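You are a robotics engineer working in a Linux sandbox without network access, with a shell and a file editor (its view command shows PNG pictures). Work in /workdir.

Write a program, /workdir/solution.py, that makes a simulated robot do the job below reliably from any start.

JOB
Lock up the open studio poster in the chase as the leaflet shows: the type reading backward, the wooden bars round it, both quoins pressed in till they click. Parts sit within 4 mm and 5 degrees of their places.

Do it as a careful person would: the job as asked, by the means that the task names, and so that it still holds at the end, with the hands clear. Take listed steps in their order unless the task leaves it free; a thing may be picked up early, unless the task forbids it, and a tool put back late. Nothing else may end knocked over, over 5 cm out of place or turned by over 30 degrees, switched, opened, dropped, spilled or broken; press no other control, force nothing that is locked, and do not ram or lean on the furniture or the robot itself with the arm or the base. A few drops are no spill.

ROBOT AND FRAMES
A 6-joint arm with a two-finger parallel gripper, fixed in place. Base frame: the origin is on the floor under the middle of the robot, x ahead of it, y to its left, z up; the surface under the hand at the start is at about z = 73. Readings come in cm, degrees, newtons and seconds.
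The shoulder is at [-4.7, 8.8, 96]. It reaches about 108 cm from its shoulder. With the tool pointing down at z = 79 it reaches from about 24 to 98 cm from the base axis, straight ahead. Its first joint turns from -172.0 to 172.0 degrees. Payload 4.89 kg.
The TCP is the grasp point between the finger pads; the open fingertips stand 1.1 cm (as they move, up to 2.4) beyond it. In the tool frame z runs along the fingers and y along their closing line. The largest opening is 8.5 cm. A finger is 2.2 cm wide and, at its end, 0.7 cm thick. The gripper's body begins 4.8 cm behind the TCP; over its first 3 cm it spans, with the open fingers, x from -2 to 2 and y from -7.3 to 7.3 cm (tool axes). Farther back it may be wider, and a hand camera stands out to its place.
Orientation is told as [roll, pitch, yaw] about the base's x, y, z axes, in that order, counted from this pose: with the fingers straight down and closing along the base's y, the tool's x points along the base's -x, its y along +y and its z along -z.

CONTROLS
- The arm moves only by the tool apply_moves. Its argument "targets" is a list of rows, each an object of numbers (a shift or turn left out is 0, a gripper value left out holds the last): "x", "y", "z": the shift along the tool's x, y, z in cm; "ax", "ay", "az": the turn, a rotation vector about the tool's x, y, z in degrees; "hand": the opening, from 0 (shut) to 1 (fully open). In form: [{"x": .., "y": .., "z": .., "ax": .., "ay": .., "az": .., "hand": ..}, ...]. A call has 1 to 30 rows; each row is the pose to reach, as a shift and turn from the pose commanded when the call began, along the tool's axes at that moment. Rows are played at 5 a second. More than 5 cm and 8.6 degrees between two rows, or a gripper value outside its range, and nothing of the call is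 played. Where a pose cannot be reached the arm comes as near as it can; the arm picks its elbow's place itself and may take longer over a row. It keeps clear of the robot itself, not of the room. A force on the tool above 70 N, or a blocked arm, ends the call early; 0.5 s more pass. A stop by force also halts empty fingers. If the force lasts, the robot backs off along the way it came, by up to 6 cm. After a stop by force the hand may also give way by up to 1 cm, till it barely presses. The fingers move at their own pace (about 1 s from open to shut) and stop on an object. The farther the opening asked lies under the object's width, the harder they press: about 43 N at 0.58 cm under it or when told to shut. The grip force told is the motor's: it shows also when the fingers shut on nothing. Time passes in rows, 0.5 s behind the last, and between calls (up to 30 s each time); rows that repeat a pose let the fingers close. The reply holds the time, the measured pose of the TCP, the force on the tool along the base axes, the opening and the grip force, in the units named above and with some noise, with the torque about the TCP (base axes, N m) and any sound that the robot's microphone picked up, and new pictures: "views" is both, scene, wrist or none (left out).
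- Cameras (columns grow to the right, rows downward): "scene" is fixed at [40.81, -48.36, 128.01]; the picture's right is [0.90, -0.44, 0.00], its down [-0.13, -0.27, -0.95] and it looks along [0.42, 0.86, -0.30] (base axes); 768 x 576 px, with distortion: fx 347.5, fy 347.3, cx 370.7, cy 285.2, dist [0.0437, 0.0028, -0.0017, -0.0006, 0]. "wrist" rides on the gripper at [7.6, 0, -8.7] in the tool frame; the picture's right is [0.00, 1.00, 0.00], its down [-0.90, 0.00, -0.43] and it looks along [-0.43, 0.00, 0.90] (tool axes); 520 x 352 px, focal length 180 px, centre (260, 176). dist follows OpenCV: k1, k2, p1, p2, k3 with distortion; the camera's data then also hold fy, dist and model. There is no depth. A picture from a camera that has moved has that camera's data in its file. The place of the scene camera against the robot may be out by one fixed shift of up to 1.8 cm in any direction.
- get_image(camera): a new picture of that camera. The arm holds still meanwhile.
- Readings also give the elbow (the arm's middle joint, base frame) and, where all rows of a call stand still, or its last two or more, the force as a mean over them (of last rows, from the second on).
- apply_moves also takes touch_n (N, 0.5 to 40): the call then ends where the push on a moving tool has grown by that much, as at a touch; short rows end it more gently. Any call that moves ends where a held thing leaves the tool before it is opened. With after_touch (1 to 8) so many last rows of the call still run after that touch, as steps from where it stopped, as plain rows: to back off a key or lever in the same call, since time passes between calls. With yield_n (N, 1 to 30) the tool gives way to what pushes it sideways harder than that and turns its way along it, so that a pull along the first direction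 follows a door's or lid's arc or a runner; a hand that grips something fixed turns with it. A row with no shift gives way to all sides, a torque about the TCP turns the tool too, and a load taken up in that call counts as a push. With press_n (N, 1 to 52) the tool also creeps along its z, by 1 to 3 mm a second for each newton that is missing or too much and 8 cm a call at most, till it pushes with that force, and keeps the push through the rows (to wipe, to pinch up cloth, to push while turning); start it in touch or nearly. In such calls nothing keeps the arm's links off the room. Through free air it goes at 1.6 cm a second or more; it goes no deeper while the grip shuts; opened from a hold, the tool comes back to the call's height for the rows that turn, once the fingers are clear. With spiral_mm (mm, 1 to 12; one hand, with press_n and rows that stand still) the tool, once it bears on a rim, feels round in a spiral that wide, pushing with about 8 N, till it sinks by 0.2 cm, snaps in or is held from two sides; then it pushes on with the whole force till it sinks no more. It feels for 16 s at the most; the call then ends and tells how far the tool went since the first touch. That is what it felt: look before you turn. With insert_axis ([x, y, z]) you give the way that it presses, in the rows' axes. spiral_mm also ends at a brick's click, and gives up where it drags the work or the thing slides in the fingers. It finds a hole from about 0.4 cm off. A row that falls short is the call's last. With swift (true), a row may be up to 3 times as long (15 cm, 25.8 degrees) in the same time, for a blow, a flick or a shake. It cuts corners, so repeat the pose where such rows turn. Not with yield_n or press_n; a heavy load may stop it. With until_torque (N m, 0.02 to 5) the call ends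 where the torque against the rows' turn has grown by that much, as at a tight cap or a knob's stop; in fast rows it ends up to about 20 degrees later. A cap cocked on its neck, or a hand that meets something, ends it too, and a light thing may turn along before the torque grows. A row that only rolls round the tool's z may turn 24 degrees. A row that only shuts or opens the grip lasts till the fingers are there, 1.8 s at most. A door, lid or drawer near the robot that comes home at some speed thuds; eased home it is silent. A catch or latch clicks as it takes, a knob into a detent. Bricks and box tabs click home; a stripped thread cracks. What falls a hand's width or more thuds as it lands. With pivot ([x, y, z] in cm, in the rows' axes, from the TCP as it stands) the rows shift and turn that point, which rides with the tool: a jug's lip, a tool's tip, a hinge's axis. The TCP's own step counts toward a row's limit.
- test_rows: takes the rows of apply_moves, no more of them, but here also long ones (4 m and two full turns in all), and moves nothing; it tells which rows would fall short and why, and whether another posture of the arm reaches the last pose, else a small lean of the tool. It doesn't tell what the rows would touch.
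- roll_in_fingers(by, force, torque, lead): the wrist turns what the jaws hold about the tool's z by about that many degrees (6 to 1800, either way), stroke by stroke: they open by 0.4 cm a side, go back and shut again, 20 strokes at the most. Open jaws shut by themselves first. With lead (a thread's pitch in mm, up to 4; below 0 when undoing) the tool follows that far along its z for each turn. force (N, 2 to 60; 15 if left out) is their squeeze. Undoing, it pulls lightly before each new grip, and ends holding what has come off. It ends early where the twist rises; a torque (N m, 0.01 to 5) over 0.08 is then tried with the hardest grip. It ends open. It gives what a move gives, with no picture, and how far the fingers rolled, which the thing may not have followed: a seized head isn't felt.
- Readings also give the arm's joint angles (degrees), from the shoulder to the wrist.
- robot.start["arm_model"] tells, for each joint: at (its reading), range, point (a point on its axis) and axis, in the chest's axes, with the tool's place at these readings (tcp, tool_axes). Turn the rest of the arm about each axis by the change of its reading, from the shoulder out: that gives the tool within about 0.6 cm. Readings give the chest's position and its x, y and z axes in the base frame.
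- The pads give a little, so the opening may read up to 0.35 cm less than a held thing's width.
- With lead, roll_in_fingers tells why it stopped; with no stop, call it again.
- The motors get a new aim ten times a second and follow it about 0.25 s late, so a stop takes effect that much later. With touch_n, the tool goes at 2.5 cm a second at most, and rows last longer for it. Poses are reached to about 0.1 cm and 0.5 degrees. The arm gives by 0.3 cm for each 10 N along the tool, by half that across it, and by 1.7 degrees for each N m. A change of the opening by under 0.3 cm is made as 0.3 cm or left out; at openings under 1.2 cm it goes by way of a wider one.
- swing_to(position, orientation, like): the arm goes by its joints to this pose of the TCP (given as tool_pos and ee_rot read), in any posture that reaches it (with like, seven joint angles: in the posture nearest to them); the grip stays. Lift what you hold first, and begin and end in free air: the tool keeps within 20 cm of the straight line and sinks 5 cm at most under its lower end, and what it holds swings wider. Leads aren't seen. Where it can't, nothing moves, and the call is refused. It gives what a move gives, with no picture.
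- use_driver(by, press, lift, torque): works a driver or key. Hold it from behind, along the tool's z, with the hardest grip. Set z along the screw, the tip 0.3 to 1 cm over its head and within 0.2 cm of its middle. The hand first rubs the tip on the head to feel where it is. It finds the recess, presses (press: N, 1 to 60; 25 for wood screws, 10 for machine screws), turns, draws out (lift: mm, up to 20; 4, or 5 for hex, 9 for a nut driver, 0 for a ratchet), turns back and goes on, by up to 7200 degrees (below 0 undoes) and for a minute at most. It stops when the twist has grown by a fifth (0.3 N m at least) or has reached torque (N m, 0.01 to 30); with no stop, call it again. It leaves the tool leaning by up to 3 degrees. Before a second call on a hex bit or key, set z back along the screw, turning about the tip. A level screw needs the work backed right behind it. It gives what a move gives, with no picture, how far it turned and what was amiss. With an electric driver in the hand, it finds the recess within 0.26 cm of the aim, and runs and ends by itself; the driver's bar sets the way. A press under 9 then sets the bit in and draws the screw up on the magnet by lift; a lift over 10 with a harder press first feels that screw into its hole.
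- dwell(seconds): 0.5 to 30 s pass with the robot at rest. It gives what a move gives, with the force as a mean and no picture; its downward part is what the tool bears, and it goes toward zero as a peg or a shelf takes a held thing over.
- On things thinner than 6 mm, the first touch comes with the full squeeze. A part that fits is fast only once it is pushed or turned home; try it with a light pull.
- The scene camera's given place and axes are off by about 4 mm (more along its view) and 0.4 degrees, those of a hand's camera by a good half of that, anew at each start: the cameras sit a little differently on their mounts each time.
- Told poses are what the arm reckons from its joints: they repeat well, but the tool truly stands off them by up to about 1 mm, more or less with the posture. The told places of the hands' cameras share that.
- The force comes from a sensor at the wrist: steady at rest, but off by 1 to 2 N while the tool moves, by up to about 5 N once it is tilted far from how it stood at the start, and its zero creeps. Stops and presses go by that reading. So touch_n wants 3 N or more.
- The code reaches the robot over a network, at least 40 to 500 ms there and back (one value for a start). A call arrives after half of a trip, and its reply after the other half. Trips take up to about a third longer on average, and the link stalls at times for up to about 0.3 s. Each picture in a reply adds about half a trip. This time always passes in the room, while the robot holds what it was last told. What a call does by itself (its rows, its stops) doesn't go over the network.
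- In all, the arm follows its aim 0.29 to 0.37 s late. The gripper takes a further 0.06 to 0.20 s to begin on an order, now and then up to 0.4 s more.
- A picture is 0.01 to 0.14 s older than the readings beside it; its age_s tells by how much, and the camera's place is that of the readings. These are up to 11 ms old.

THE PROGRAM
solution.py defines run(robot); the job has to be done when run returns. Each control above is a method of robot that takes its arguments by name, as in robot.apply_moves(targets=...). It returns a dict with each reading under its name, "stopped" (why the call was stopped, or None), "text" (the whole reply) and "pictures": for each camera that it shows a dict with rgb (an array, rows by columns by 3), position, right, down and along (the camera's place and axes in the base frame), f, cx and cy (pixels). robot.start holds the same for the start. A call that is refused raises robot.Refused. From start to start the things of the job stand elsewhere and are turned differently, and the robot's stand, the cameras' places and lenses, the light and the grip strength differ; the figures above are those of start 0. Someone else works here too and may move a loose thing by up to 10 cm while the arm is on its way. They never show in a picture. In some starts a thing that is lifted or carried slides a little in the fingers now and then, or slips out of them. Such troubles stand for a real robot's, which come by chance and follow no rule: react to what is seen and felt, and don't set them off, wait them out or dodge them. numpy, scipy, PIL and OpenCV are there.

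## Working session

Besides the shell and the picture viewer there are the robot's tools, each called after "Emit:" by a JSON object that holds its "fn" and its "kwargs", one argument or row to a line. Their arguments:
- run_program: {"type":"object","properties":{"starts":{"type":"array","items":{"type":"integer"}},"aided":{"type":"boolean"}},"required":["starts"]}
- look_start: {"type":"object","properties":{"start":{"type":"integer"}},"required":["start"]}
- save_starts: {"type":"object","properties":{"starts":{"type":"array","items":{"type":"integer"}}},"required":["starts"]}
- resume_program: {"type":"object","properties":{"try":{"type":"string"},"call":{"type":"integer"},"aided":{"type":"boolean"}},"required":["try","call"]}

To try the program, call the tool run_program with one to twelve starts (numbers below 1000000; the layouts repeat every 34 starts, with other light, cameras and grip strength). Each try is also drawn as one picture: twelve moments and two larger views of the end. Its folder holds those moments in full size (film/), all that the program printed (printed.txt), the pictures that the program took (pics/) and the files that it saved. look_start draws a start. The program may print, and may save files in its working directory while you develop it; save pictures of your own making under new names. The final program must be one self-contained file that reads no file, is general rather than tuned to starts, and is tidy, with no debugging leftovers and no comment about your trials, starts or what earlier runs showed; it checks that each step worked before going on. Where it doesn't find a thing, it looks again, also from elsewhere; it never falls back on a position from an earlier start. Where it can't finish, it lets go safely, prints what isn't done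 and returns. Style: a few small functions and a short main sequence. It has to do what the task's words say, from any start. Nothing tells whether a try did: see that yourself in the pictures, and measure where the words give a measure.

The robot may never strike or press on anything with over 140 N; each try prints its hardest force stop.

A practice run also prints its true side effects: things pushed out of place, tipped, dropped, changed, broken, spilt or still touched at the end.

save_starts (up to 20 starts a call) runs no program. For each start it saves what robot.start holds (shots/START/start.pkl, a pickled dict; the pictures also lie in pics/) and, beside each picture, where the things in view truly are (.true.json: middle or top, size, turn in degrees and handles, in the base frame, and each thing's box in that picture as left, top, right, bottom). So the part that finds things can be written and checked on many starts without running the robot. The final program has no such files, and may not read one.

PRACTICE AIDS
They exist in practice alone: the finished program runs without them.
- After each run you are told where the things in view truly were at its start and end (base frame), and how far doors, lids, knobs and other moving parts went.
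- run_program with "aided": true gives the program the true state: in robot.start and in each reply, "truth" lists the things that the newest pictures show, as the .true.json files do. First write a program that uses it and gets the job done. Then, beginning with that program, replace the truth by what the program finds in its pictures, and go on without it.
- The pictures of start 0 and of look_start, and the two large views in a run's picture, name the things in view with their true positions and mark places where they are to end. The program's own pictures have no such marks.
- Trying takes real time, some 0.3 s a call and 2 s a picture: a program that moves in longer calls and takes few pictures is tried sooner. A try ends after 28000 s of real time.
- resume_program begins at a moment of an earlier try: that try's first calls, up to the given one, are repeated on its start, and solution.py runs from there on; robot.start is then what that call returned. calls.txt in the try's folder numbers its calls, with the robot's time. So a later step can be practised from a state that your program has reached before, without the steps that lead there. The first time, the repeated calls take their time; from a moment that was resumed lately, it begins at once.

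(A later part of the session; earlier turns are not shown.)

Emit:
{"fn": "run_program", "kwargs": {
  "starts": [1,3,5,9,11,16,18],
  "aided": true
}}

```text
start 1: the program ran to its end; ended at 48 s after 20 calls; force stops 0; side effects: none; picture: runs/008_start1/film.png
truly, at the start (base frame, cm): long furniture bar middle [64.6, 43.7, 73.8], turned 53.0 degrees; star type block middle [30.4, 84.5, 74.2], turned 120.0 degrees; letter o type block middle [34.6, 79.3, 74.2], turned 153.0 degrees; letter p type block middle [17.0, 72.6, 74.2], turned -62.0 degrees; letter e type block middle [31.0, 45.0, 74.2], turned 101.0 degrees; letter n type block middle [56.6, 66.2, 74.2], turned 136.0 degrees; star type block middle [29.8, 72.9, 74.2], turned 57.0 degrees; thin reglet middle [65.6, 37.6, 73.8], turned 45.0 degrees; letter s type block middle [18.9, 62.8, 74.2], turned 109.0 degrees; letter t type block middle [3.2, 73.1, 74.2], turned 61.0 degrees; letter u type block middle [32.6, 97.7, 74.2], turned -60.0 degrees; letter d type block middle [22.2, 82.3, 74.2], turned 133.0 degrees; letter i type block middle [37.4, 68.6, 74.2], turned 136.0 degrees; letter o type block middle [40.5, 94.1, 74.2], turned -36.0 degrees; long furniture bar middle [70.1, 35.1, 73.8], turned 54.0 degrees; side stick middle [84.1, 31.2, 73.8], turned 108.0 degrees
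truly, at the end (base frame, cm): long furniture bar middle [64.6, 43.7, 73.8], turned 53.0 degrees; star type block middle [30.4, 84.5, 74.2], turned 120.0 degrees; letter o type block middle [34.6, 79.3, 74.2], turned 153.0 degrees; letter p type block middle [17.0, 72.6, 74.2], turned -62.0 degrees; letter e type block middle [31.0, 45.0, 74.2], turned 101.0 degrees; letter n type block middle [56.6, 66.2, 74.2], turned 136.0 degrees; star type block middle [29.8, 72.9, 74.2], turned 57.0 degrees; thin reglet middle [65.6, 37.6, 73.8], turned 45.0 degrees; letter s type block middle [18.9, 62.8, 74.2], turned 109.0 degrees; letter t type block middle [3.2, 73.1, 74.2], turned 61.0 degrees; letter u type block middle [32.6, 97.7, 74.2], turned -60.0 degrees; letter d type block middle [22.2, 82.3, 74.2], turned 133.0 degrees; letter i type block middle [37.4, 68.6, 74.2], turned 136.0 degrees; letter o type block middle [40.5, 94.1, 74.2], turned -36.0 degrees; long furniture bar middle [70.1, 35.1, 73.8], turned 54.0 degrees; side stick middle [84.1, 31.2, 73.8], turned 108.0 degrees
[1 2.5] bearing 50.92 [ 46.19  52.27  73.6  -44.96  -0.     0.  ] 0.82415104 0.63
[13 29.9] chase [ 46.33  52.72  73.62 -44.7   -0.     0.  ] 0.75 [ 0.06  0.2   0.41 -0.29  0.13 -0.35] 6
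[15 34.3] -38 -8 [14.24 79.09 91.23 83.8   4.8  -0.2 ]
[16 36.6] -38 18 [ 31.77  91.33  92.05  76.2  -14.9    0.  ]
[17 39.6] 0 12 [58.18 65.45 91.27 51.7   5.    0.  ]
[18 42.8] 38 16 [86.63 38.41 91.95 26.6  -5.2   0.1 ]
[19 45.1] 38 -8 [72.9  21.82 91.29 16.4   4.8   0.  ]
[20 48.3] 0 -12 [41.36 48.35 91.26 49.9   5.1  -0.2 ]
cpu 1

start 3: the program ran to its end; ended at 48 s after 20 calls; force stops 0; side effects: none; picture: runs/008_start3/film.png
truly, at the start (base frame, cm): long furniture bar middle [59.8, 17.7, 73.8], turned 114.0 degrees; star type block middle [45.8, 71.7, 74.2], turned 42.0 degrees; letter o type block middle [25.3, 51.3, 74.2], turned 134.0 degrees; letter p type block middle [22.6, 85.0, 74.2], turned -32.0 degrees; letter e type block middle [41.2, 36.9, 74.2], turned 127.0 degrees; letter n type block middle [31.6, 58.2, 74.2], turned -129.0 degrees; star type block middle [40.4, 69.7, 74.2], turned -139.0 degrees; thin reglet middle [68.5, 39.8, 73.8], turned 26.0 degrees; letter s type block middle [59.5, 62.5, 74.2], turned 45.0 degrees; letter t type block middle [15.7, 74.7, 74.2], turned -121.0 degrees; letter u type block middle [22.2, 66.0, 74.2], turned -23.0 degrees; letter d type block middle [14.2, 62.4, 74.2], turned -1.0 degrees; letter i type block middle [34.3, 76.1, 74.2], turned -137.0 degrees; letter o type block middle [39.5, 85.7, 74.2], turned -5.0 degrees; long furniture bar middle [77.5, 34.8, 73.8], turned 41.0 degrees; side stick middle [78.4, 24.4, 73.8], turned 59.0 degrees
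truly, at the end (base frame, cm): long furniture bar middle [59.8, 17.7, 73.8], turned 114.0 degrees; star type block middle [45.8, 71.7, 74.2], turned 42.0 degrees; letter o type block middle [25.3, 51.3, 74.2], turned 134.0 degrees; letter p type block middle [22.6, 85.0, 74.2], turned -32.0 degrees; letter e type block middle [41.2, 36.9, 74.2], turned 127.0 degrees; letter n type block middle [31.6, 58.2, 74.2], turned -129.0 degrees; star type block middle [40.4, 69.7, 74.2], turned -139.0 degrees; thin reglet middle [68.5, 39.8, 73.8], turned 26.0 degrees; letter s type block middle [59.5, 62.5, 74.2], turned 45.0 degrees; letter t type block middle [15.7, 74.7, 74.2], turned -121.0 degrees; letter u type block middle [22.2, 66.0, 74.2], turned -23.0 degrees; letter d type block middle [14.2, 62.4, 74.2], turned -1.0 degrees; letter i type block middle [34.3, 76.1, 74.2], turned -137.0 degrees; letter o type block middle [39.5, 85.7, 74.2], turned -5.0 degrees; long furniture bar middle [77.5, 34.8, 73.8], turned 41.0 degrees; side stick middle [78.4, 24.4, 73.8], turned 59.0 degrees
[1 2.9] bearing 43.65 [ 49.9   49.41  73.6  -44.53  -0.     0.  ] 0.8224986 0.69
[13 29.8] chase [ 49.86  49.14  73.57 -44.99  -0.     0.  ] 0.71 [ 0.05 -0.04 -0.26  0.11 -0.37 -0.  ] 6
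[15 34.3] -38 -8 [18.25 75.66 91.25 80.    5.    0.1 ]
[16 36.5] -38 18 [ 35.47  87.8   92.03  73.4  -14.8   -0.1 ]
[17 39.5] 0 12 [61.91 61.62 91.17 48.1   5.    0.  ]
[18 42.6] 38 16 [90.04 34.42 91.77 23.7  -4.9   0.3 ]
[19 44.8] 38 -8 [76.2  17.82 91.17 12.8   4.8   0.  ]
[20 48.0] 0 -12 [45.24 44.52 91.18 44.5   5.   -0.2 ]
cpu 1

start 5: the program ran to its end; ended at 51 s after 20 calls; force stops 0; side effects: none; picture: runs/008_start5/film.png
truly, at the start (base frame, cm): long furniture bar middle [66.8, 33.2, 73.8], turned 56.0 degrees; star type block middle [18.1, 60.7, 74.2], turned 74.0 degrees; letter o type block middle [33.4, 52.3, 74.2], turned 123.0 degrees; letter p type block middle [35.0, 82.1, 74.2], turned 150.0 degrees; letter e type block middle [35.8, 61.4, 74.2], turned 127.0 degrees; letter n type block middle [17.8, 86.4, 74.2], turned -159.0 degrees; star type block middle [13.4, 66.2, 74.2], turned -56.0 degrees; thin reglet middle [64.1, 52.4, 73.8], turned -47.0 degrees; letter s type block middle [29.8, 68.5, 74.2], turned 129.0 degrees; letter t type block middle [41.4, 74.8, 74.2], turned -153.0 degrees; letter u type block middle [40.1, 38.2, 74.2], turned -55.0 degrees; letter d type block middle [26.3, 56.5, 74.2], turned 61.0 degrees; letter i type block middle [48.5, 67.7, 74.2], turned 118.0 degrees; letter o type block middle [7.9, 73.8, 74.2], turned 81.0 degrees; long furniture bar middle [81.8, 31.1, 73.8], turned -129.0 degrees; side stick middle [75.9, 49.0, 73.8], turned -48.0 degrees
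truly, at the end (base frame, cm): long furniture bar middle [66.8, 33.2, 73.8], turned 56.0 degrees; star type block middle [18.1, 60.7, 74.2], turned 74.0 degrees; letter o type block middle [33.4, 52.3, 74.2], turned 123.0 degrees; letter p type block middle [35.0, 82.1, 74.2], turned 150.0 degrees; letter e type block middle [35.8, 61.4, 74.2], turned 127.0 degrees; letter n type block middle [17.8, 86.4, 74.2], turned -159.0 degrees; star type block middle [13.4, 66.2, 74.2], turned -56.0 degrees; thin reglet middle [64.1, 52.4, 73.8], turned -47.0 degrees; letter s type block middle [29.8, 68.5, 74.2], turned 129.0 degrees; letter t type block middle [41.4, 74.8, 74.2], turned -153.0 degrees; letter u type block middle [40.1, 38.2, 74.2], turned -55.0 degrees; letter d type block middle [26.3, 56.5, 74.2], turned 61.0 degrees; letter i type block middle [48.5, 67.7, 74.2], turned 118.0 degrees; letter o type block middle [7.9, 73.8, 74.2], turned 81.0 degrees; long furniture bar middle [81.8, 31.1, 73.8], turned -129.0 degrees; side stick middle [75.9, 49.0, 73.8], turned -48.0 degrees
[1 3.8] bearing 43.42 [ 53.07  45.62  73.6  -45.13  -0.     0.  ] 0.6178079 0.72
[13 32.2] chase [ 53.42  45.61  73.6  -44.78  -0.     0.  ] 0.66 [-0.13  0.26  0.29 -0.38 -0.03  0.03] 6
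[15 37.1] -38 -8 [22.1  71.97 91.24 76.4   5.2   0.  ]
[16 39.4] -38 18 [ 38.88  84.22  92.04  70.3  -14.9    0.1 ]
[17 42.5] 0 12 [65.72 57.83 91.23 44.2   5.    0.  ]
[18 45.9] 38 16 [ 90.7   29.75  91.96  20.8  -15.     0.2 ]
[19 48.0] 38 -8 [79.99 14.02 91.23  9.7   4.8   0.1 ]
[20 51.3] 0 -12 [49.12 40.5  91.17 38.9   5.   -0.4 ]
cpu 1

start 9: the program ran to its end; ended at 55 s after 20 calls; force stops 0; side effects: none; picture: runs/008_start9/film.png
truly, at the start (base frame, cm): long furniture bar middle [72.1, 30.2, 73.8], turned 40.0 degrees; star type block middle [45.4, 85.4, 74.2], turned -170.0 degrees; letter o type block middle [30.2, 54.0, 74.2], turned 120.0 degrees; letter p type block middle [50.2, 90.6, 74.2], turned -35.0 degrees; letter e type block middle [46.2, 37.8, 74.2], turned -119.0 degrees; letter n type block middle [36.9, 77.4, 74.2], turned 70.0 degrees; star type block middle [49.6, 74.8, 74.2], turned -22.0 degrees; thin reglet middle [72.4, 54.6, 73.8], turned 147.0 degrees; letter s type block middle [38.1, 51.5, 74.2], turned 134.0 degrees; letter t type block middle [29.3, 68.7, 74.2], turned 75.0 degrees; letter u type block middle [39.3, 43.2, 74.2], turned -161.0 degrees; letter d type block middle [35.1, 61.1, 74.2], turned 38.0 degrees; letter i type block middle [17.6, 66.3, 74.2], turned 51.0 degrees; letter o type block middle [24.8, 82.2, 74.2], turned -169.0 degrees; long furniture bar middle [86.7, 33.7, 73.8], turned 42.0 degrees; side stick middle [94.7, 9.0, 73.8], turned -160.0 degrees
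truly, at the end (base frame, cm): long furniture bar middle [72.1, 30.2, 73.8], turned 40.0 degrees; star type block middle [45.4, 85.4, 74.2], turned -170.0 degrees; letter o type block middle [30.2, 54.0, 74.2], turned 120.0 degrees; letter p type block middle [50.2, 90.6, 74.2], turned -35.0 degrees; letter e type block middle [46.2, 37.8, 74.2], turned -119.0 degrees; letter n type block middle [36.9, 77.4, 74.2], turned 70.0 degrees; star type block middle [49.6, 74.8, 74.2], turned -22.0 degrees; thin reglet middle [72.4, 54.6, 73.8], turned 147.0 degrees; letter s type block middle [38.1, 51.5, 74.2], turned 134.0 degrees; letter t type block middle [29.3, 68.7, 74.2], turned 75.0 degrees; letter u type block middle [39.3, 43.2, 74.2], turned -161.0 degrees; letter d type block middle [35.1, 61.1, 74.2], turned 38.0 degrees; letter i type block middle [17.6, 66.3, 74.2], turned 51.0 degrees; letter o type block middle [24.8, 82.2, 74.2], turned -169.0 degrees; long furniture bar middle [86.7, 33.7, 73.8], turned 42.0 degrees; side stick middle [94.7, 9.0, 73.8], turned -160.0 degrees
[1 2.1] bearing 37.72 [ 60.38  45.36  73.6  -45.02  -0.     0.  ] 0.78483284 0.84
[13 33.6] chase [ 60.42  45.57  73.61 -44.9   -0.     0.  ] 0.77 [ 0.17  0.2  -0.09 -0.05  0.02 -0.1 ] 6
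[15 39.1] -38 -8 [29.63 71.81 91.23 70.7   5.3  -0.1 ]
[16 41.7] -38 18 [ 45.85  84.25  91.95  66.4  -14.8    0.1 ]
[17 45.1] 0 12 [70.65 55.59 91.84 41.3  -5.2   0.  ]
[18 48.6] 38 16 [ 94.81  28.75  91.54  20.1  -25.1    0.  ]
[19 51.0] 38 -8 [87.06 14.1  91.25  9.7   5.1  -0.2 ]
[20 54.6] 0 -12 [56.35 40.21 91.3  35.8   5.2  -0.2 ]
cpu 1

start 11: the program ran to its end; ended at 49 s after 20 calls; force stops 0; side effects: none; picture: runs/008_start11/film.png
truly, at the start (base frame, cm): long furniture bar middle [72.3, 32.0, 73.8], turned 56.0 degrees; star type block middle [24.8, 56.8, 74.2], turned -78.0 degrees; letter o type block middle [42.2, 58.8, 74.2], turned 74.0 degrees; letter p type block middle [49.7, 65.4, 74.2], turned -74.0 degrees; letter e type block middle [45.7, 36.2, 74.2], turned 50.0 degrees; letter n type block middle [59.4, 76.2, 74.2], turned 152.0 degrees; star type block middle [33.4, 53.2, 74.2], turned 156.0 degrees; thin reglet middle [86.0, 4.4, 73.8], turned 120.0 degrees; letter s type block middle [60.3, 88.5, 74.2], turned -83.0 degrees; letter t type block middle [33.8, 90.3, 74.2], turned 150.0 degrees; letter u type block middle [29.6, 73.2, 74.2], turned -21.0 degrees; letter d type block middle [40.0, 69.0, 74.2], turned 82.0 degrees; letter i type block middle [19.5, 70.7, 74.2], turned -9.0 degrees; letter o type block middle [23.9, 65.8, 74.2], turned 49.0 degrees; long furniture bar middle [86.7, 24.6, 73.8], turned 44.0 degrees; side stick middle [77.8, 24.0, 73.8], turned -130.0 degrees
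truly, at the end (base frame, cm): long furniture bar middle [72.3, 32.0, 73.8], turned 56.0 degrees; star type block middle [24.8, 56.8, 74.2], turned -78.0 degrees; letter o type block middle [42.2, 58.8, 74.2], turned 74.0 degrees; letter p type block middle [49.7, 65.4, 74.2], turned -74.0 degrees; letter e type block middle [45.7, 36.2, 74.2], turned 50.0 degrees; letter n type block middle [59.4, 76.2, 74.2], turned 152.0 degrees; star type block middle [33.4, 53.2, 74.2], turned 156.0 degrees; thin reglet middle [86.0, 4.4, 73.8], turned 120.0 degrees; letter s type block middle [60.3, 88.5, 74.2], turned -83.0 degrees; letter t type block middle [33.8, 90.3, 74.2], turned 150.0 degrees; letter u type block middle [29.6, 73.2, 74.2], turned -21.0 degrees; letter d type block middle [40.0, 69.0, 74.2], turned 82.0 degrees; letter i type block middle [19.5, 70.7, 74.2], turned -9.0 degrees; letter o type block middle [23.9, 65.8, 74.2], turned 49.0 degrees; long furniture bar middle [86.7, 24.6, 73.8], turned 44.0 degrees; side stick middle [77.8, 24.0, 73.8], turned -130.0 degrees
[1 3.5] bearing 42.82 [ 60.26  45.64  73.6  -45.12  -0.     0.  ] 0.7612788 0.8
[13 30.9] chase [ 60.44  45.59  73.56 -44.84  -0.     0.  ] 0.75 [-0.17  0.06 -0.12 -0.12  0.03 -0.32] 6
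[15 35.7] -38 -8 [29.59 71.85 91.24 71.    4.8  -0.1 ]
[16 37.9] -38 18 [ 45.84  84.18  91.95  66.7  -15.     0.2 ]
[17 40.9] 0 12 [70.53 55.55 91.87 41.4  -5.1  -0.1 ]
[18 44.0] 38 16 [ 94.72  28.59  91.59  20.1  -24.8    0.1 ]
[19 46.0] 38 -8 [87.04 14.03 91.19  9.8   4.8  -0.1 ]
[20 49.2] 0 -12 [56.38 40.24 91.22 35.9   5.    0.2 ]
cpu 1

start 16: the program ran to its end; ended at 46 s after 20 calls; force stops 0; side effects: none; picture: runs/008_start16/film.png
truly, at the start (base frame, cm): long furniture bar middle [72.9, 41.3, 73.8], turned -30.0 degrees; star type block middle [21.9, 47.6, 74.2], turned -26.0 degrees; letter o type block middle [8.1, 68.5, 74.2], turned 31.0 degrees; letter p type block middle [32.7, 92.7, 74.2], turned 4.0 degrees; letter e type block middle [32.3, 34.5, 74.2], turned 138.0 degrees; letter n type block middle [58.2, 56.5, 74.2], turned 95.0 degrees; star type block middle [36.8, 51.3, 74.2], turned -44.0 degrees; thin reglet middle [65.7, 26.1, 73.8], turned 50.0 degrees; letter s type block middle [38.0, 83.6, 74.2], turned 154.0 degrees; letter t type block middle [12.3, 55.8, 74.2], turned -146.0 degrees; letter u type block middle [38.1, 30.1, 74.2], turned 51.0 degrees; letter d type block middle [28.0, 41.0, 74.2], turned -131.0 degrees; letter i type block middle [44.7, 25.2, 74.2], turned -177.0 degrees; letter o type block middle [27.4, 62.3, 74.2], turned -22.0 degrees; long furniture bar middle [69.9, 13.6, 73.8], turned 46.0 degrees; side stick middle [84.2, 13.9, 73.8], turned 65.0 degrees
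truly, at the end (base frame, cm): long furniture bar middle [72.9, 41.3, 73.8], turned -30.0 degrees; star type block middle [21.9, 47.6, 74.2], turned -26.0 degrees; letter o type block middle [8.1, 68.5, 74.2], turned 31.0 degrees; letter p type block middle [32.7, 92.7, 74.2], turned 4.0 degrees; letter e type block middle [32.3, 34.5, 74.2], turned 138.0 degrees; letter n type block middle [58.2, 56.5, 74.2], turned 95.0 degrees; star type block middle [36.8, 51.3, 74.2], turned -44.0 degrees; thin reglet middle [65.7, 26.1, 73.8], turned 50.0 degrees; letter s type block middle [38.0, 83.6, 74.2], turned 154.0 degrees; letter t type block middle [12.3, 55.8, 74.2], turned -146.0 degrees; letter u type block middle [38.1, 30.1, 74.2], turned 51.0 degrees; letter d type block middle [28.0, 41.0, 74.2], turned -131.0 degrees; letter i type block middle [44.7, 25.2, 74.2], turned -177.0 degrees; letter o type block middle [27.4, 62.3, 74.2], turned -22.0 degrees; long furniture bar middle [69.9, 13.6, 73.8], turned 46.0 degrees; side stick middle [84.2, 13.9, 73.8], turned 65.0 degrees
[1 2.1] bearing 37.26 [ 53.85  38.82  73.6  -45.12  -0.     0.  ] 0.782283 0.8
[13 27.9] chase [ 53.44  38.55  73.61 -45.    -0.     0.  ] 0.71 [-0.11 -0.39 -0.05  0.05  0.23  0.13] 6
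[15 32.5] -38 -8 [22.46 64.88 91.25 73.4   4.9   0.  ]
[16 34.6] -38 18 [40.16 80.2  91.89 67.7  -4.9  -0.1 ]
[17 37.5] 0 12 [66.2  50.48 91.26 39.6   5.2   0.  ]
[18 40.4] 38 16 [93.79 23.6  91.84 16.6  -5.   -0.1 ]
[19 42.5] 38 -8 [79.99  6.47 91.18  4.1   5.1   0.1 ]
[20 45.5] 0 -12 [49.6  33.01 91.21 31.9   4.8   0.1 ]
cpu 1

start 18: the program ran to its end; ended at 52 s after 20 calls; force stops 0; side effects: none; picture: runs/008_start18/film.png
truly, at the start (base frame, cm): long furniture bar middle [47.3, -70.9, 73.8], turned -125.0 degrees; star type block middle [88.2, -35.0, 74.2], turned 164.0 degrees; letter o type block middle [63.3, -11.2, 74.2], turned 16.0 degrees; letter p type block middle [59.9, -39.0, 74.2], turned -128.0 degrees; letter e type block middle [34.7, -34.1, 74.2], turned 110.0 degrees; letter n type block middle [57.4, -58.6, 74.2], turned 152.0 degrees; star type block middle [53.8, -17.7, 74.2], turned 94.0 degrees; thin reglet middle [29.2, -67.1, 73.8], turned -39.0 degrees; letter s type block middle [67.9, -34.3, 74.2], turned 166.0 degrees; letter t type block middle [71.0, -22.3, 74.2], turned 64.0 degrees; letter u type block middle [77.0, -7.4, 74.2], turned -40.0 degrees; letter d type block middle [52.0, -29.8, 74.2], turned -139.0 degrees; letter i type block middle [89.8, -27.4, 74.2], turned 54.0 degrees; letter o type block middle [40.2, -28.7, 74.2], turned 108.0 degrees; long furniture bar middle [29.6, -78.0, 73.8], turned -49.0 degrees; side stick middle [15.5, -78.0, 73.8], turned 146.0 degrees
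truly, at the end (base frame, cm): long furniture bar middle [47.3, -70.9, 73.8], turned -125.0 degrees; star type block middle [88.2, -35.0, 74.2], turned 164.0 degrees; letter o type block middle [63.3, -11.2, 74.2], turned 16.0 degrees; letter p type block middle [59.9, -39.0, 74.2], turned -128.0 degrees; letter e type block middle [34.7, -34.1, 74.2], turned 110.0 degrees; letter n type block middle [57.4, -58.6, 74.2], turned 152.0 degrees; star type block middle [53.8, -17.7, 74.2], turned 94.0 degrees; thin reglet middle [29.2, -67.1, 73.8], turned -39.0 degrees; letter s type block middle [67.9, -34.3, 74.2], turned 166.0 degrees; letter t type block middle [71.0, -22.3, 74.2], turned 64.0 degrees; letter u type block middle [77.0, -7.4, 74.2], turned -40.0 degrees; letter d type block middle [52.0, -29.8, 74.2], turned -139.0 degrees; letter i type block middle [89.8, -27.4, 74.2], turned 54.0 degrees; letter o type block middle [40.2, -28.7, 74.2], turned 108.0 degrees; long furniture bar middle [29.6, -78.0, 73.8], turned -49.0 degrees; side stick middle [15.5, -78.0, 73.8], turned 146.0 degrees
[1 2.8] bearing -52.9 [  42.28  -49.93   73.6  -135.19   -0.      0.  ] 0.8163598 0.8
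[13 32.2] chase [  42.08  -49.87   73.59 -135.02   -0.      0.  ] 0.75 [-0.14 -0.12 -0.01  0.01  0.08  0.03] 6
[15 37.3] -38 -8 [ 68.4  -19.18  91.27 -19.7    5.     0.1 ]
[16 39.8] -38 18 [ 83.75 -36.8   91.93 -24.5   -4.9    0.2 ]
[17 43.0] 0 12 [ 53.76 -62.74  91.2  -53.2    4.8   -0.1 ]
[18 46.4] 38 16 [ 26.16 -87.13  91.94 -75.4  -14.8    0.  ]
[19 48.6] 38 -8 [  9.72 -76.46  91.16 -88.     5.    -0.1 ]
[20 52.1] 0 -12 [ 36.12 -46.17  91.26 -61.8    4.9    0.2 ]
cpu 1
```

```bash
cd /workdir; ls; cat src/a_models.py
```

```text
dev
pics
runs
shots
solution.py
src
start0
"""Lock up the OPEN STUDIO poster forme in the chase, step by step as the leaflet shows.

Units are cm, degrees and newtons; poses are 4 x 4 matrices.
Chase frame: origin in the middle of the bed, x along the lines of type, y away from the quoins.
Part frames: origin in the middle of the underside, axes as the part lies in the chase.
Hand frame: origin at the TCP, x away from the camera, y along the closing line, z up the fingers.
"""
import itertools

import cv2
import numpy as np
from scipy.optimize import least_squares
from scipy.spatial.transform import Rotation


class Trouble(Exception):
    """A step that did not work."""


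# ---------------------------------------------------------------- geometry

def pose(x=0.0, y=0.0, z=0.0, yaw=0.0, pitch=0.0, roll=0.0):
    cy, cp, cr = np.cos(np.radians([yaw, pitch, roll]))
    sy, sp, sr = np.sin(np.radians([yaw, pitch, roll]))
    return np.array([[cy * cp, cy * sp * sr - sy * cr, cy * sp * cr + sy * sr, x],
                     [sy * cp, sy * sp * sr + cy * cr, sy * sp * cr - cy * sr, y],
                     [-sp, cp * sr, cp * cr, z],
                     [0, 0, 0, 1]])


def unpose(T):
    """The arguments of pose() that give T."""
    angles = [np.arctan2(T[1, 0], T[0, 0]), -np.arcsin(np.clip(T[2, 0], -1, 1)), np.arctan2(T[2, 1], T[2, 2])]
    return np.r_[T[:3, 3], np.degrees(angles)]


inv = np.linalg.inv


def apply(T, points):
    return np.asarray(points, float) @ T[:3, :3].T + T[:3, 3]


def wrap(angle, period=360):
    return (angle + period / 2) % period - period / 2


def raised(T, height):
    return pose(z=height) @ T


def corners(box):
    return np.array(list(itertools.product(*zip(*box))), float)


# ---------------------------------------------------------------- the parts

class Shape:
    """A rigid thing made of boxes (low corner, high corner), with an optional raised letter on the first box."""

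    def __init__(self, name, boxes, letter=(), symmetric=True):
        self.name, self.symmetric = name, symmetric
        self.boxes = np.array(boxes, float)
        self.corners = np.vstack([corners(box) for box in self.boxes])
        self.size = self.boxes[0, 1] - self.boxes[0, 0]
        self.letter = [np.array(ring, float) for ring in letter]
        self.top = self.corners[:, 2].max() + (RELIEF if letter else 0)
        samples = []
        for (x0, y0, z0), (x1, y1, z1) in self.boxes:
            samples += edge_samples([(x0, y0), (x1, y0), (x1, y1), (x0, y1)], z0, z1, 1)
        for ring in self.letter:
            samples += edge_samples(ring, self.size[2], self.top, -1)
        self.points, self.tangents, self.faces_a, self.faces_b, self.signs = map(np.array, zip(*samples))


def edge_samples(ring, z0, z1, sign):
    """Points on the edges of a prism over an anticlockwise ring, with their direction and both faces' normals."""
    ring, up, samples = np.array(ring, float), np.array([0.0, 0, 1]), []
    steps = np.roll(ring, -1, 0) - ring
    along = np.c_[steps / np.linalg.norm(steps, axis=1)[:, None], np.zeros(len(ring))]
    out = np.cross(along, up)
    for i, start in enumerate(ring):
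        edges = [(np.r_[start, z0], np.r_[steps[i], 0], out[i], -up), (np.r_[start, z1], np.r_[steps[i], 0], out[i], up),
                 (np.r_[start, z0], up * (z1 - z0), out[i], out[i - 1])]
        for origin, step, face_a, face_b in edges:
            length = np.linalg.norm(step)
            if length > 0.45:
                count = int(np.clip(length / 0.3, 1, 40))
                for s in np.linspace(0.22, length - 0.22, count) if count > 1 else [length / 2]:
                    samples.append((origin + step * s / length, step / length, face_a, face_b, sign))
    return samples


def slab(width, depth, height, z=0.0):
    return (-width / 2, -depth / 2, z), (width / 2, depth / 2, z + height)


def half_turned(points):
    return points + [(-x, -y) for x, y in points]


def octagon(x, y, cut):
    return half_turned([(x, cut - y), (x, y - cut), (x - cut, y), (cut - x, y)])


def block(name, width, *letter, symmetric=False):
    return Shape(name, [slab(width, 5.0, 2.0)], letter, symmetric)


RELIEF = 0.3
STAR = block("star", 3.0, [((0.72, 1.43)[k % 2] * np.cos(k * np.pi / 6), (0.72, 1.43)[k % 2] * np.sin(k * np.pi / 6))
                           for k in range(12)], symmetric=True)
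TYPE_O = block("letter O", 4.2, octagon(1.9, 2.3, 0.82), octagon(1.15, 1.55, 0.38)[::-1], symmetric=True)
TYPE_I = block("letter I", 1.8, half_turned([(0.375, -2.3), (0.375, 2.3)]), symmetric=True)
TYPE_N = block("letter N", 4.6, half_turned([(-2.1, -2.3), (-1.35, -2.3), (-1.35, -1.93), (1.35, 0.77), (1.35, -2.3),
                                             (2.1, -2.3)]), symmetric=True)
TYPE_S = block("letter S", 3.4, half_turned([(1.5, 0.25), (1.5, 1.65), (0.8, 2.3), (-0.8, 2.3), (-1.5, 1.65), (-1.5, 0.85),
                                             (-0.75, 0.85), (-0.75, 1.33), (-0.5, 1.55), (0.5, 1.55), (0.75, 1.33),
                                             (0.75, 0.75)]), symmetric=True)
TYPE_P = block("letter P", 3.2, [(0.65, -2.3), (1.4, -2.3), (1.4, 2.3), (-0.55, 2.3), (-1.4, 1.45), (-1.4, 0.3),
                                 (-0.55, -0.57), (0.65, -0.57)],
               [(0.65, 0.18), (-0.25, 0.18), (-0.65, 0.6), (-0.65, 1.15), (-0.25, 1.55), (0.65, 1.55)])
TYPE_E = block("letter E", 2.8, [(-1.2, -2.3), (1.2, -2.3), (1.2, 2.3), (-1.2, 2.3), (-1.2, 1.55), (0.45, 1.55), (0.45, 0.375),
                                 (-0.85, 0.375), (-0.85, -0.375), (0.45, -0.375), (0.45, -1.55), (-1.2, -1.55)])
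TYPE_T = block("letter T", 3.6, [(-0.375, -2.3), (0.375, -2.3), (0.375, 1.55), (1.6, 1.55), (1.6, 2.3), (-1.6, 2.3),
                                 (-1.6, 1.55), (-0.375, 1.55)])
TYPE_U = block("letter U", 3.8, [(-0.9, -2.3), (0.9, -2.3), (1.7, -1.5), (1.7, 2.3), (0.95, 2.3), (0.95, -1.17), (0.57, -1.55),
                                 (-0.57, -1.55), (-0.95, -1.17), (-0.95, 2.3), (-1.7, 2.3), (-1.7, -1.5)])
TYPE_D = block("letter D", 4.0, [(-0.75, -2.3), (1.8, -2.3), (1.8, 2.3), (-0.75, 2.3), (-1.8, 1.25), (-1.8, -1.25)],
               [(1.05, -1.55), (-0.42, -1.55), (-1.05, -0.92), (-1.05, 0.92), (-0.42, 1.55), (1.05, 1.55)])
BAR = Shape("furniture bar", [slab(20.8, 2.0, 1.6)])
REGLET = Shape("reglet", [slab(20.8, 1.2, 1.6)])
STICK = Shape("side stick", [slab(16.8, 1.6, 1.6)])
QUOIN = Shape("quoin", [slab(5.0, 1.6, 1.4), slab(3.6, 1.2, 0.8, z=1.4)])

UPPER_LINE = [STAR, TYPE_N, TYPE_E, TYPE_P, TYPE_O, STAR]
LOWER_LINE = [TYPE_O, TYPE_I, TYPE_D, TYPE_U, TYPE_T, TYPE_S]
BLOCKS = list(dict.fromkeys(UPPER_LINE + LOWER_LINE))

HALF_X, HALF_Y, WALL, WALL_TOP, BED = 12.15, 8.53, 1.35, 1.2, 0.6
RIBS, RIB_LENGTH = (-8.75, -3.25, 3.25, 8.75), 1.4
OUTER_X, OUTER_Y = HALF_X + WALL, HALF_Y + WALL
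CHASE = Shape("chase", [slab(2 * OUTER_X, 2 * OUTER_Y, BED, z=-BED)]
              + [((-OUTER_X, y, 0), (OUTER_X, y + WALL, WALL_TOP)) for y in (HALF_Y, -OUTER_Y)]
              + [((x, -OUTER_Y, 0), (x + WALL, OUTER_Y, WALL_TOP)) for x in (HALF_X, -OUTER_X)]
              + [((x - 0.18, -HALF_Y, 0), (x + 0.18, RIB_LENGTH - HALF_Y, WALL_TOP)) for x in RIBS])
```

```bash
cd /workdir; cat src/b_arm.py; cat src/c_vision.py
```

```text
# ---------------------------------------------------------------- the arm

OPEN, PAD = 8.5, 1.1
BASE_AXIS, SHOULDER_Z, SIDE_OFFSET, WRIST_LINK, HAND_LENGTH, ARM_LENGTH = np.array([6.0, 0]), 96.0, 13.4, 10.0, 24.2, 80.8


def tip_length(opening):
    """How far the fingertips stand beyond the TCP."""
    return np.interp(opening, [0, 1.7, 3.4, 5.1, 6.8, OPEN], [2.40, 2.44, 2.33, 2.06, 1.67, 1.10])


def bearing(point):
    """The first joint's angle that puts the wrist over a point."""
    x, y = point[:2] - BASE_AXIS
    return np.degrees(np.arctan2(y, x) - np.arcsin(SIDE_OFFSET / max(np.hypot(x, y), SIDE_OFFSET)))


def reachable(hand):
    wrist = apply(hand, [0, 0, HAND_LENGTH])
    plane = pose(*BASE_AXIS, SHOULDER_Z, bearing(wrist))
    link = np.cross(plane[:3, 1], hand[:3, 2])
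    link /= np.linalg.norm(link)
    forearm_end = apply(inv(plane), wrist - WRIST_LINK * link)
    last_joint = np.degrees(np.arccos(np.clip(link @ hand[:3, 0], -1, 1)))
    return 20 < forearm_end[0] and np.hypot(forearm_end[0], forearm_end[2]) < ARM_LENGTH and last_joint < 166


class Arm:
    """Moves the hand to poses in the base frame, never winding the wrist through its stop."""

    def __init__(self, robot):
        self.robot, self.reply, self.grip = robot, robot.start, OPEN
        self.aim = self.hand

    @property
    def hand(self):
        return pose(*self.reply["tool_pos"], *self.reply["ee_rot"][::-1])

    @property
    def opening(self):
        return self.reply["gripper_width"]

    def move(self, goal, grip=None, step=4.0, hold=0, **options):
        """Go to a pose in steps of at most `step` cm. Tells whether the hand got there unhindered."""
        start, end = unpose(self.aim), unpose(goal)
        for p in (start, end):
            p[3] = bearing(p) + wrap(p[3] - bearing(p))
        count = int(max(1, np.ceil(np.linalg.norm((end - start)[:3]) / step), np.ceil(np.linalg.norm((end - start)[3:]) / 8)))
        if count + hold > 30:
            return (self.move(pose(*(start + end) / 2), grip, step, **options)
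                    and self.move(goal, grip, step, hold, **options))
        self.grip = self.grip if grip is None else float(np.clip(grip, 0, OPEN))
        rows = []
        for i in range(1, count + hold + 1):
            delta = inv(self.aim) @ pose(*(start + (end - start) * min(1, i / count)))
            values = np.r_[delta[:3, 3], Rotation.from_matrix(delta[:3, :3]).as_rotvec(degrees=True)] * ([-1, 1, -1] * 2)
            rows.append(dict(zip(("x", "y", "z", "ax", "ay", "az"), values.tolist()), hand=self.grip / OPEN))
        self.reply = self.robot.apply_moves(targets=rows, **options)
        return self.track(start, end)

    def track(self, start, end):
        """Keep up with the pose that the robot takes as commanded, which the next rows count from."""
        now, way = unpose(self.hand), (end - start)[:3]
        if self.reply["stopped"] and way.any():
            end = start + (end - start) * np.clip((now - start)[:3] @ way / (way @ way), 0, 1)
        error = np.r_[(now - end)[:3], wrap((now - end)[3:])]
        astray = np.linalg.norm(error[:3]) > 1.5 or np.abs(error[3:]).max() > 4
        loaded = np.linalg.norm(self.reply["force"]) > 4.5
        self.aim = pose(*(end + error * (1 if astray else 0 if loaded else 0.2)))
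        return not (self.reply["stopped"] or astray)

        self.move(self.aim, opening, hold=2)

    def feel(self, goal, force=4.0, step=0.15):
        """Creep toward a pose. Tells whether something was touched on the way."""
        return not self.move(goal, step=step, touch_n=force)

    def travel(self, goal, height, grip=None, **options):
        """Go to a pose by way of a safe height of the TCP."""
        way = [raised(self.aim, height - self.aim[2, 3])] if self.aim[2, 3] < height - 0.3 else []
        way += [raised(goal, height - goal[2, 3])] if goal[2, 3] < height - 0.3 else []
        if not (all(self.move(p, grip) for p in way) and self.move(goal, grip, **options)):
            raise Trouble("the arm was held up on its way")


# ---------------------------------------------------------------- pictures

NOMINAL_MOUNT = pose(-7.6, 0, 8.7, pitch=-25.5) @ np.array([[0.0, 1, 0, 0], [1, 0, 0, 0], [0, 0, -1, 0], [0, 0, 0, 1]])


def hand_boxes(opening):
    """Boxes in the hand frame that hold the fingers, their links and the gripper's body."""
    tip, boxes = tip_length(opening), [((-2, -7.3, 4.8), (2, 7.3, 8))]
    for inner, outer, half, z0, z1 in ((0, 0.65, PAD, 0, 0.55), (0, 1.4, PAD, 0.55, 4), (-0.3, 3.5, 1.9, 3.7, 9)):
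        for side in (-1, 1):
            y0, y1 = sorted((side * (opening / 2 + inner), side * (opening / 2 + outer)))
            boxes.append(((-half, y0, z0 - tip), (half, y1, z1 - tip)))
    return np.array(boxes)


def warmth(rgb):
    return np.log((rgb[..., 0] + 6.0) / (rgb[..., 2] + 6.0))


def sample(image, uv):
    uv = np.nan_to_num(uv, nan=-99).astype(np.float32)
    return cv2.remap(image, uv[..., 0], uv[..., 1], cv2.INTER_LINEAR)


class View:
    """A picture of the hand's camera, placed by the arm's own reading and the camera's mount."""

    def __init__(self, arm, mount):
        picture = arm.reply["pictures"]["wrist"]
        self.rgb, self.hand, self.mount = picture["rgb"].astype(np.float32), arm.hand, mount
        self.focal, self.centre = picture["f"], np.array([picture["cx"], picture["cy"]]) - 0.5
        self.free = np.zeros(self.rgb.shape[:2], np.float32)
        self.free[2:-2, 2:-2] = 1
        for box in hand_boxes(arm.opening) + [[-0.08] * 3, [0.08] * 3]:
            cv2.fillConvexPoly(self.free, self.outline(self.hand, box).round().astype(np.int32), 0)

    @property
    def eye(self):
        return (self.hand @ self.mount)[:3, 3]

    def project(self, points):
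        seen = apply(inv(self.hand @ self.mount), points)
        return self.focal * seen[..., :2] / np.maximum(seen[..., 2:], 0.5) + self.centre

    def outline(self, T, box):
        return cv2.convexHull(self.project(apply(T, corners(box))).astype(np.float32))[:, 0]

    def on_level(self, uv, z):
        """Where the rays through some pixels meet a level plane."""
        rays = np.c_[(uv - self.centre) / self.focal, np.ones(len(uv))] @ (self.hand @ self.mount)[:3, :3].T
        return self.eye + rays * ((z - self.eye[2]) / np.minimum(rays[:, 2:], -0.05))


def plan_grid(frame, half_x, half_y, cell):
    """A regular grid of points in a frame's xy plane: x along the columns, y along the rows."""
    x, y = np.meshgrid(np.arange(-half_x, half_x + cell / 2, cell), np.arange(-half_y, half_y + cell / 2, cell))
    return apply(frame, np.dstack([x, y, 0 * x]))


def hidden(points, eye, boxes):
    """Which points have one of the boxes between them and the eye (all in one frame)."""
    rays = (eye - points)[:, None] + 1e-9
    a, b = (boxes[:, 0] + 0.01 - points[:, None]) / rays, (boxes[:, 1] - 0.01 - points[:, None]) / rays
    enter, leave = np.minimum(a, b).max(2), np.maximum(a, b).min(2)
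    return ((leave > enter) & (leave > 0)).any(1)


def find_edges(view, image, shape, T, reach, wanted):
    """Match a shape's outlines with steps in an image: model points, the pixels found and the outlines' normals."""
    eye = apply(inv(T), view.eye)
    facing_a, facing_b = (((eye - shape.points) * normals).sum(1) > 0 for normals in (shape.faces_a, shape.faces_b))
    keep = (facing_a != facing_b) & wanted & ~hidden(shape.points, eye, shape.boxes)
    points, tangents, outward = shape.points[keep], shape.tangents[keep], (shape.faces_a + shape.faces_b)[keep]
    if not len(points):
        return points, points[:, :2], points[:, :2], 0
    uv = view.project(apply(T, points))
    along = view.project(apply(T, points + 0.01 * tangents)) - uv
    along /= np.linalg.norm(along, axis=1, keepdims=True) + 1e-9
    normal = along[:, ::-1] * [1, -1]
    normal *= np.sign(((view.project(apply(T, points + 0.01 * outward)) - uv) * normal).sum(1, keepdims=True))
    offsets = np.arange(-reach - 0.5, reach + 0.6, 0.25)
    lines = uv[:, None] + normal[:, None] * offsets[:, None]
    profile = sum(sample(image, lines + along[:, None] * s) for s in (-1, 0, 1)) / 3
    steps = np.maximum((profile[:, :-4] - profile[:, 4:]) * shape.signs[keep, None], 0)
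    peak = (steps * (1 - 0.4 * (offsets[2:-2] / reach) ** 2)).argmax(1)
    weights = np.maximum(steps - 0.6 * steps[np.arange(len(peak)), peak, None], 0) * (abs(np.arange(steps.shape[1]) - peak[:, None]) < 6)
    found = uv + normal * ((weights @ offsets[2:-2]) / (weights.sum(1) + 1e-9))[:, None]
    in_sight = sample(view.free, lines).min(1) > 0.99
    good = in_sight & (steps.max(1) > 5) & (peak > 0) & (peak < steps.shape[1] - 1)
    return points[good], found[good], normal[good], in_sight.sum()


def fit_edges(views, images, shape, place, spread, reaches, wanted=True):
    """Adjust the parameters of place(), a pose, till the shape's outlines lie on the images' edges.

    Returns the pose and the share of the outlines in sight that then lie on an edge.
    """
    values, share = np.zeros(len(spread)), 0.0
    for reach in reaches:
        T = place(values)
        matches = [find_edges(view, image, shape, T, reach, wanted) for view, image in zip(views, images)]
        if sum(len(match[0]) for match in matches) < 8:
            return T, 0.0

        def misses(trial):
            T = place(trial)
            return np.concatenate([((view.project(apply(T, points)) - found) * normal).sum(1)
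                                   for view, (points, found, normal, _) in zip(views, matches)] + [0.3 * trial / spread])
        result = least_squares(misses, values, loss="cauchy", f_scale=reach / 4, x_scale=spread, max_nfev=8)
        values = result.x
        share = (abs(result.fun[:-len(values)]) < 0.8).sum() / sum(match[3] for match in matches)
    return place(values), share


# ---------------------------------------------------------------- finding the chase

def table_bearing(scene):
    """The direction in which the fixed camera sees the blue table."""
    points = plan_grid(pose(z=73), 120, 120, 1.5).reshape(-1, 3)
    points = points[(abs(np.hypot(*points[:, :2].T) - 85) < 35) & ((points - scene["position"]) @ scene["along"] > 10)]
    seen = (points - scene["position"]) @ np.array([scene["right"], scene["down"], scene["along"]]).T
    uv = scene["f"] * seen[:, :2] / seen[:, 2:] + [scene["cx"], scene["cy"]]
    rgb = sample(scene["rgb"].astype(np.float32), uv[None])[0]
    points, blueness = points[rgb.sum(1) > 90], -warmth(rgb[rgb.sum(1) > 90])
    x, y = points[blueness > np.percentile(blueness, 88) - 0.07, :2].mean(0) - BASE_AXIS
    return np.degrees(np.arctan2(y, x))


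def spot_chase(view, table_z):
    """Search a picture for a dark frame round a pale bed on the blue table. Returns a pose and a score."""
    cell, features = 0.5, np.dstack([np.log(view.rgb.mean(2) + 6), 2 * warmth(view.rgb)]).astype(np.float32)
    local = abs(plan_grid(pose(), OUTER_X + 1.5, OUTER_Y + 1.5, cell))
    inside, within = ((local[..., 0] < x) & (local[..., 1] < y) for x, y in ((HALF_X, HALF_Y), (OUTER_X, OUTER_Y)))
    template = np.dstack([np.select([inside, within], [0.4, -0.6]), np.where(within, 0, -0.9)]).astype(np.float32)
    middle, best = apply(view.hand, [0, 0, 0]), (-1, None)
    for turn in range(-90, 90, 4):
        grid = plan_grid(pose(*middle[:2], table_z + BED + 0.8, unpose(view.hand)[3] - 90 + turn), 45, 45, cell)
        scores = cv2.matchTemplate(sample(features, view.project(grid)), template, cv2.TM_CCOEFF_NORMED)
        row, column = np.unravel_index(scores.argmax(), scores.shape)
        x, y, _ = grid[row + template.shape[0] // 2, column + template.shape[1] // 2]
        if scores.max() > best[0]:
            best = scores.max(), pose(x, y, table_z + BED, unpose(view.hand)[3] - 90 + turn)
    return best[::-1]


def darkness(view):
    return cv2.GaussianBlur(255 - view.rgb.mean(2), (0, 0), 0.5)


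def chase_outlines():
    """The chase's edge samples that lie on its inner or outer contours, not on seams between its boxes."""
    x, y, z = abs(CHASE.points).T
    level = CHASE.tangents[:, 2] == 0
    outer = (np.isclose(x, OUTER_X) | np.isclose(y, OUTER_Y)) & (z > 0)
    return level & (outer | ((x < HALF_X + 0.01) & (y < HALF_Y + 0.01) & (CHASE.points[:, 1] > 0.1 - HALF_Y) | (np.isclose(y, HALF_Y) & (x < HALF_X))))


def fit_chase(views, chase, with_mount):
    """Fit the chase's place and turn on the table, and with several views also the mount of the camera."""
    mount, images = views[0].mount, [darkness(view) for view in views]

    def place(values):
        for view in views if with_mount else ():
            view.mount = mount @ pose(*values[3:])
        return chase @ pose(values[0], values[1], 0, values[2])
    spread = [2, 2, 4] + ([0.3] * 3 + [0.4] * 3 if with_mount else [])
    return fit_edges(views, images, CHASE, place, np.array(spread), (6, 4, 3, 2, 2), chase_outlines())
```

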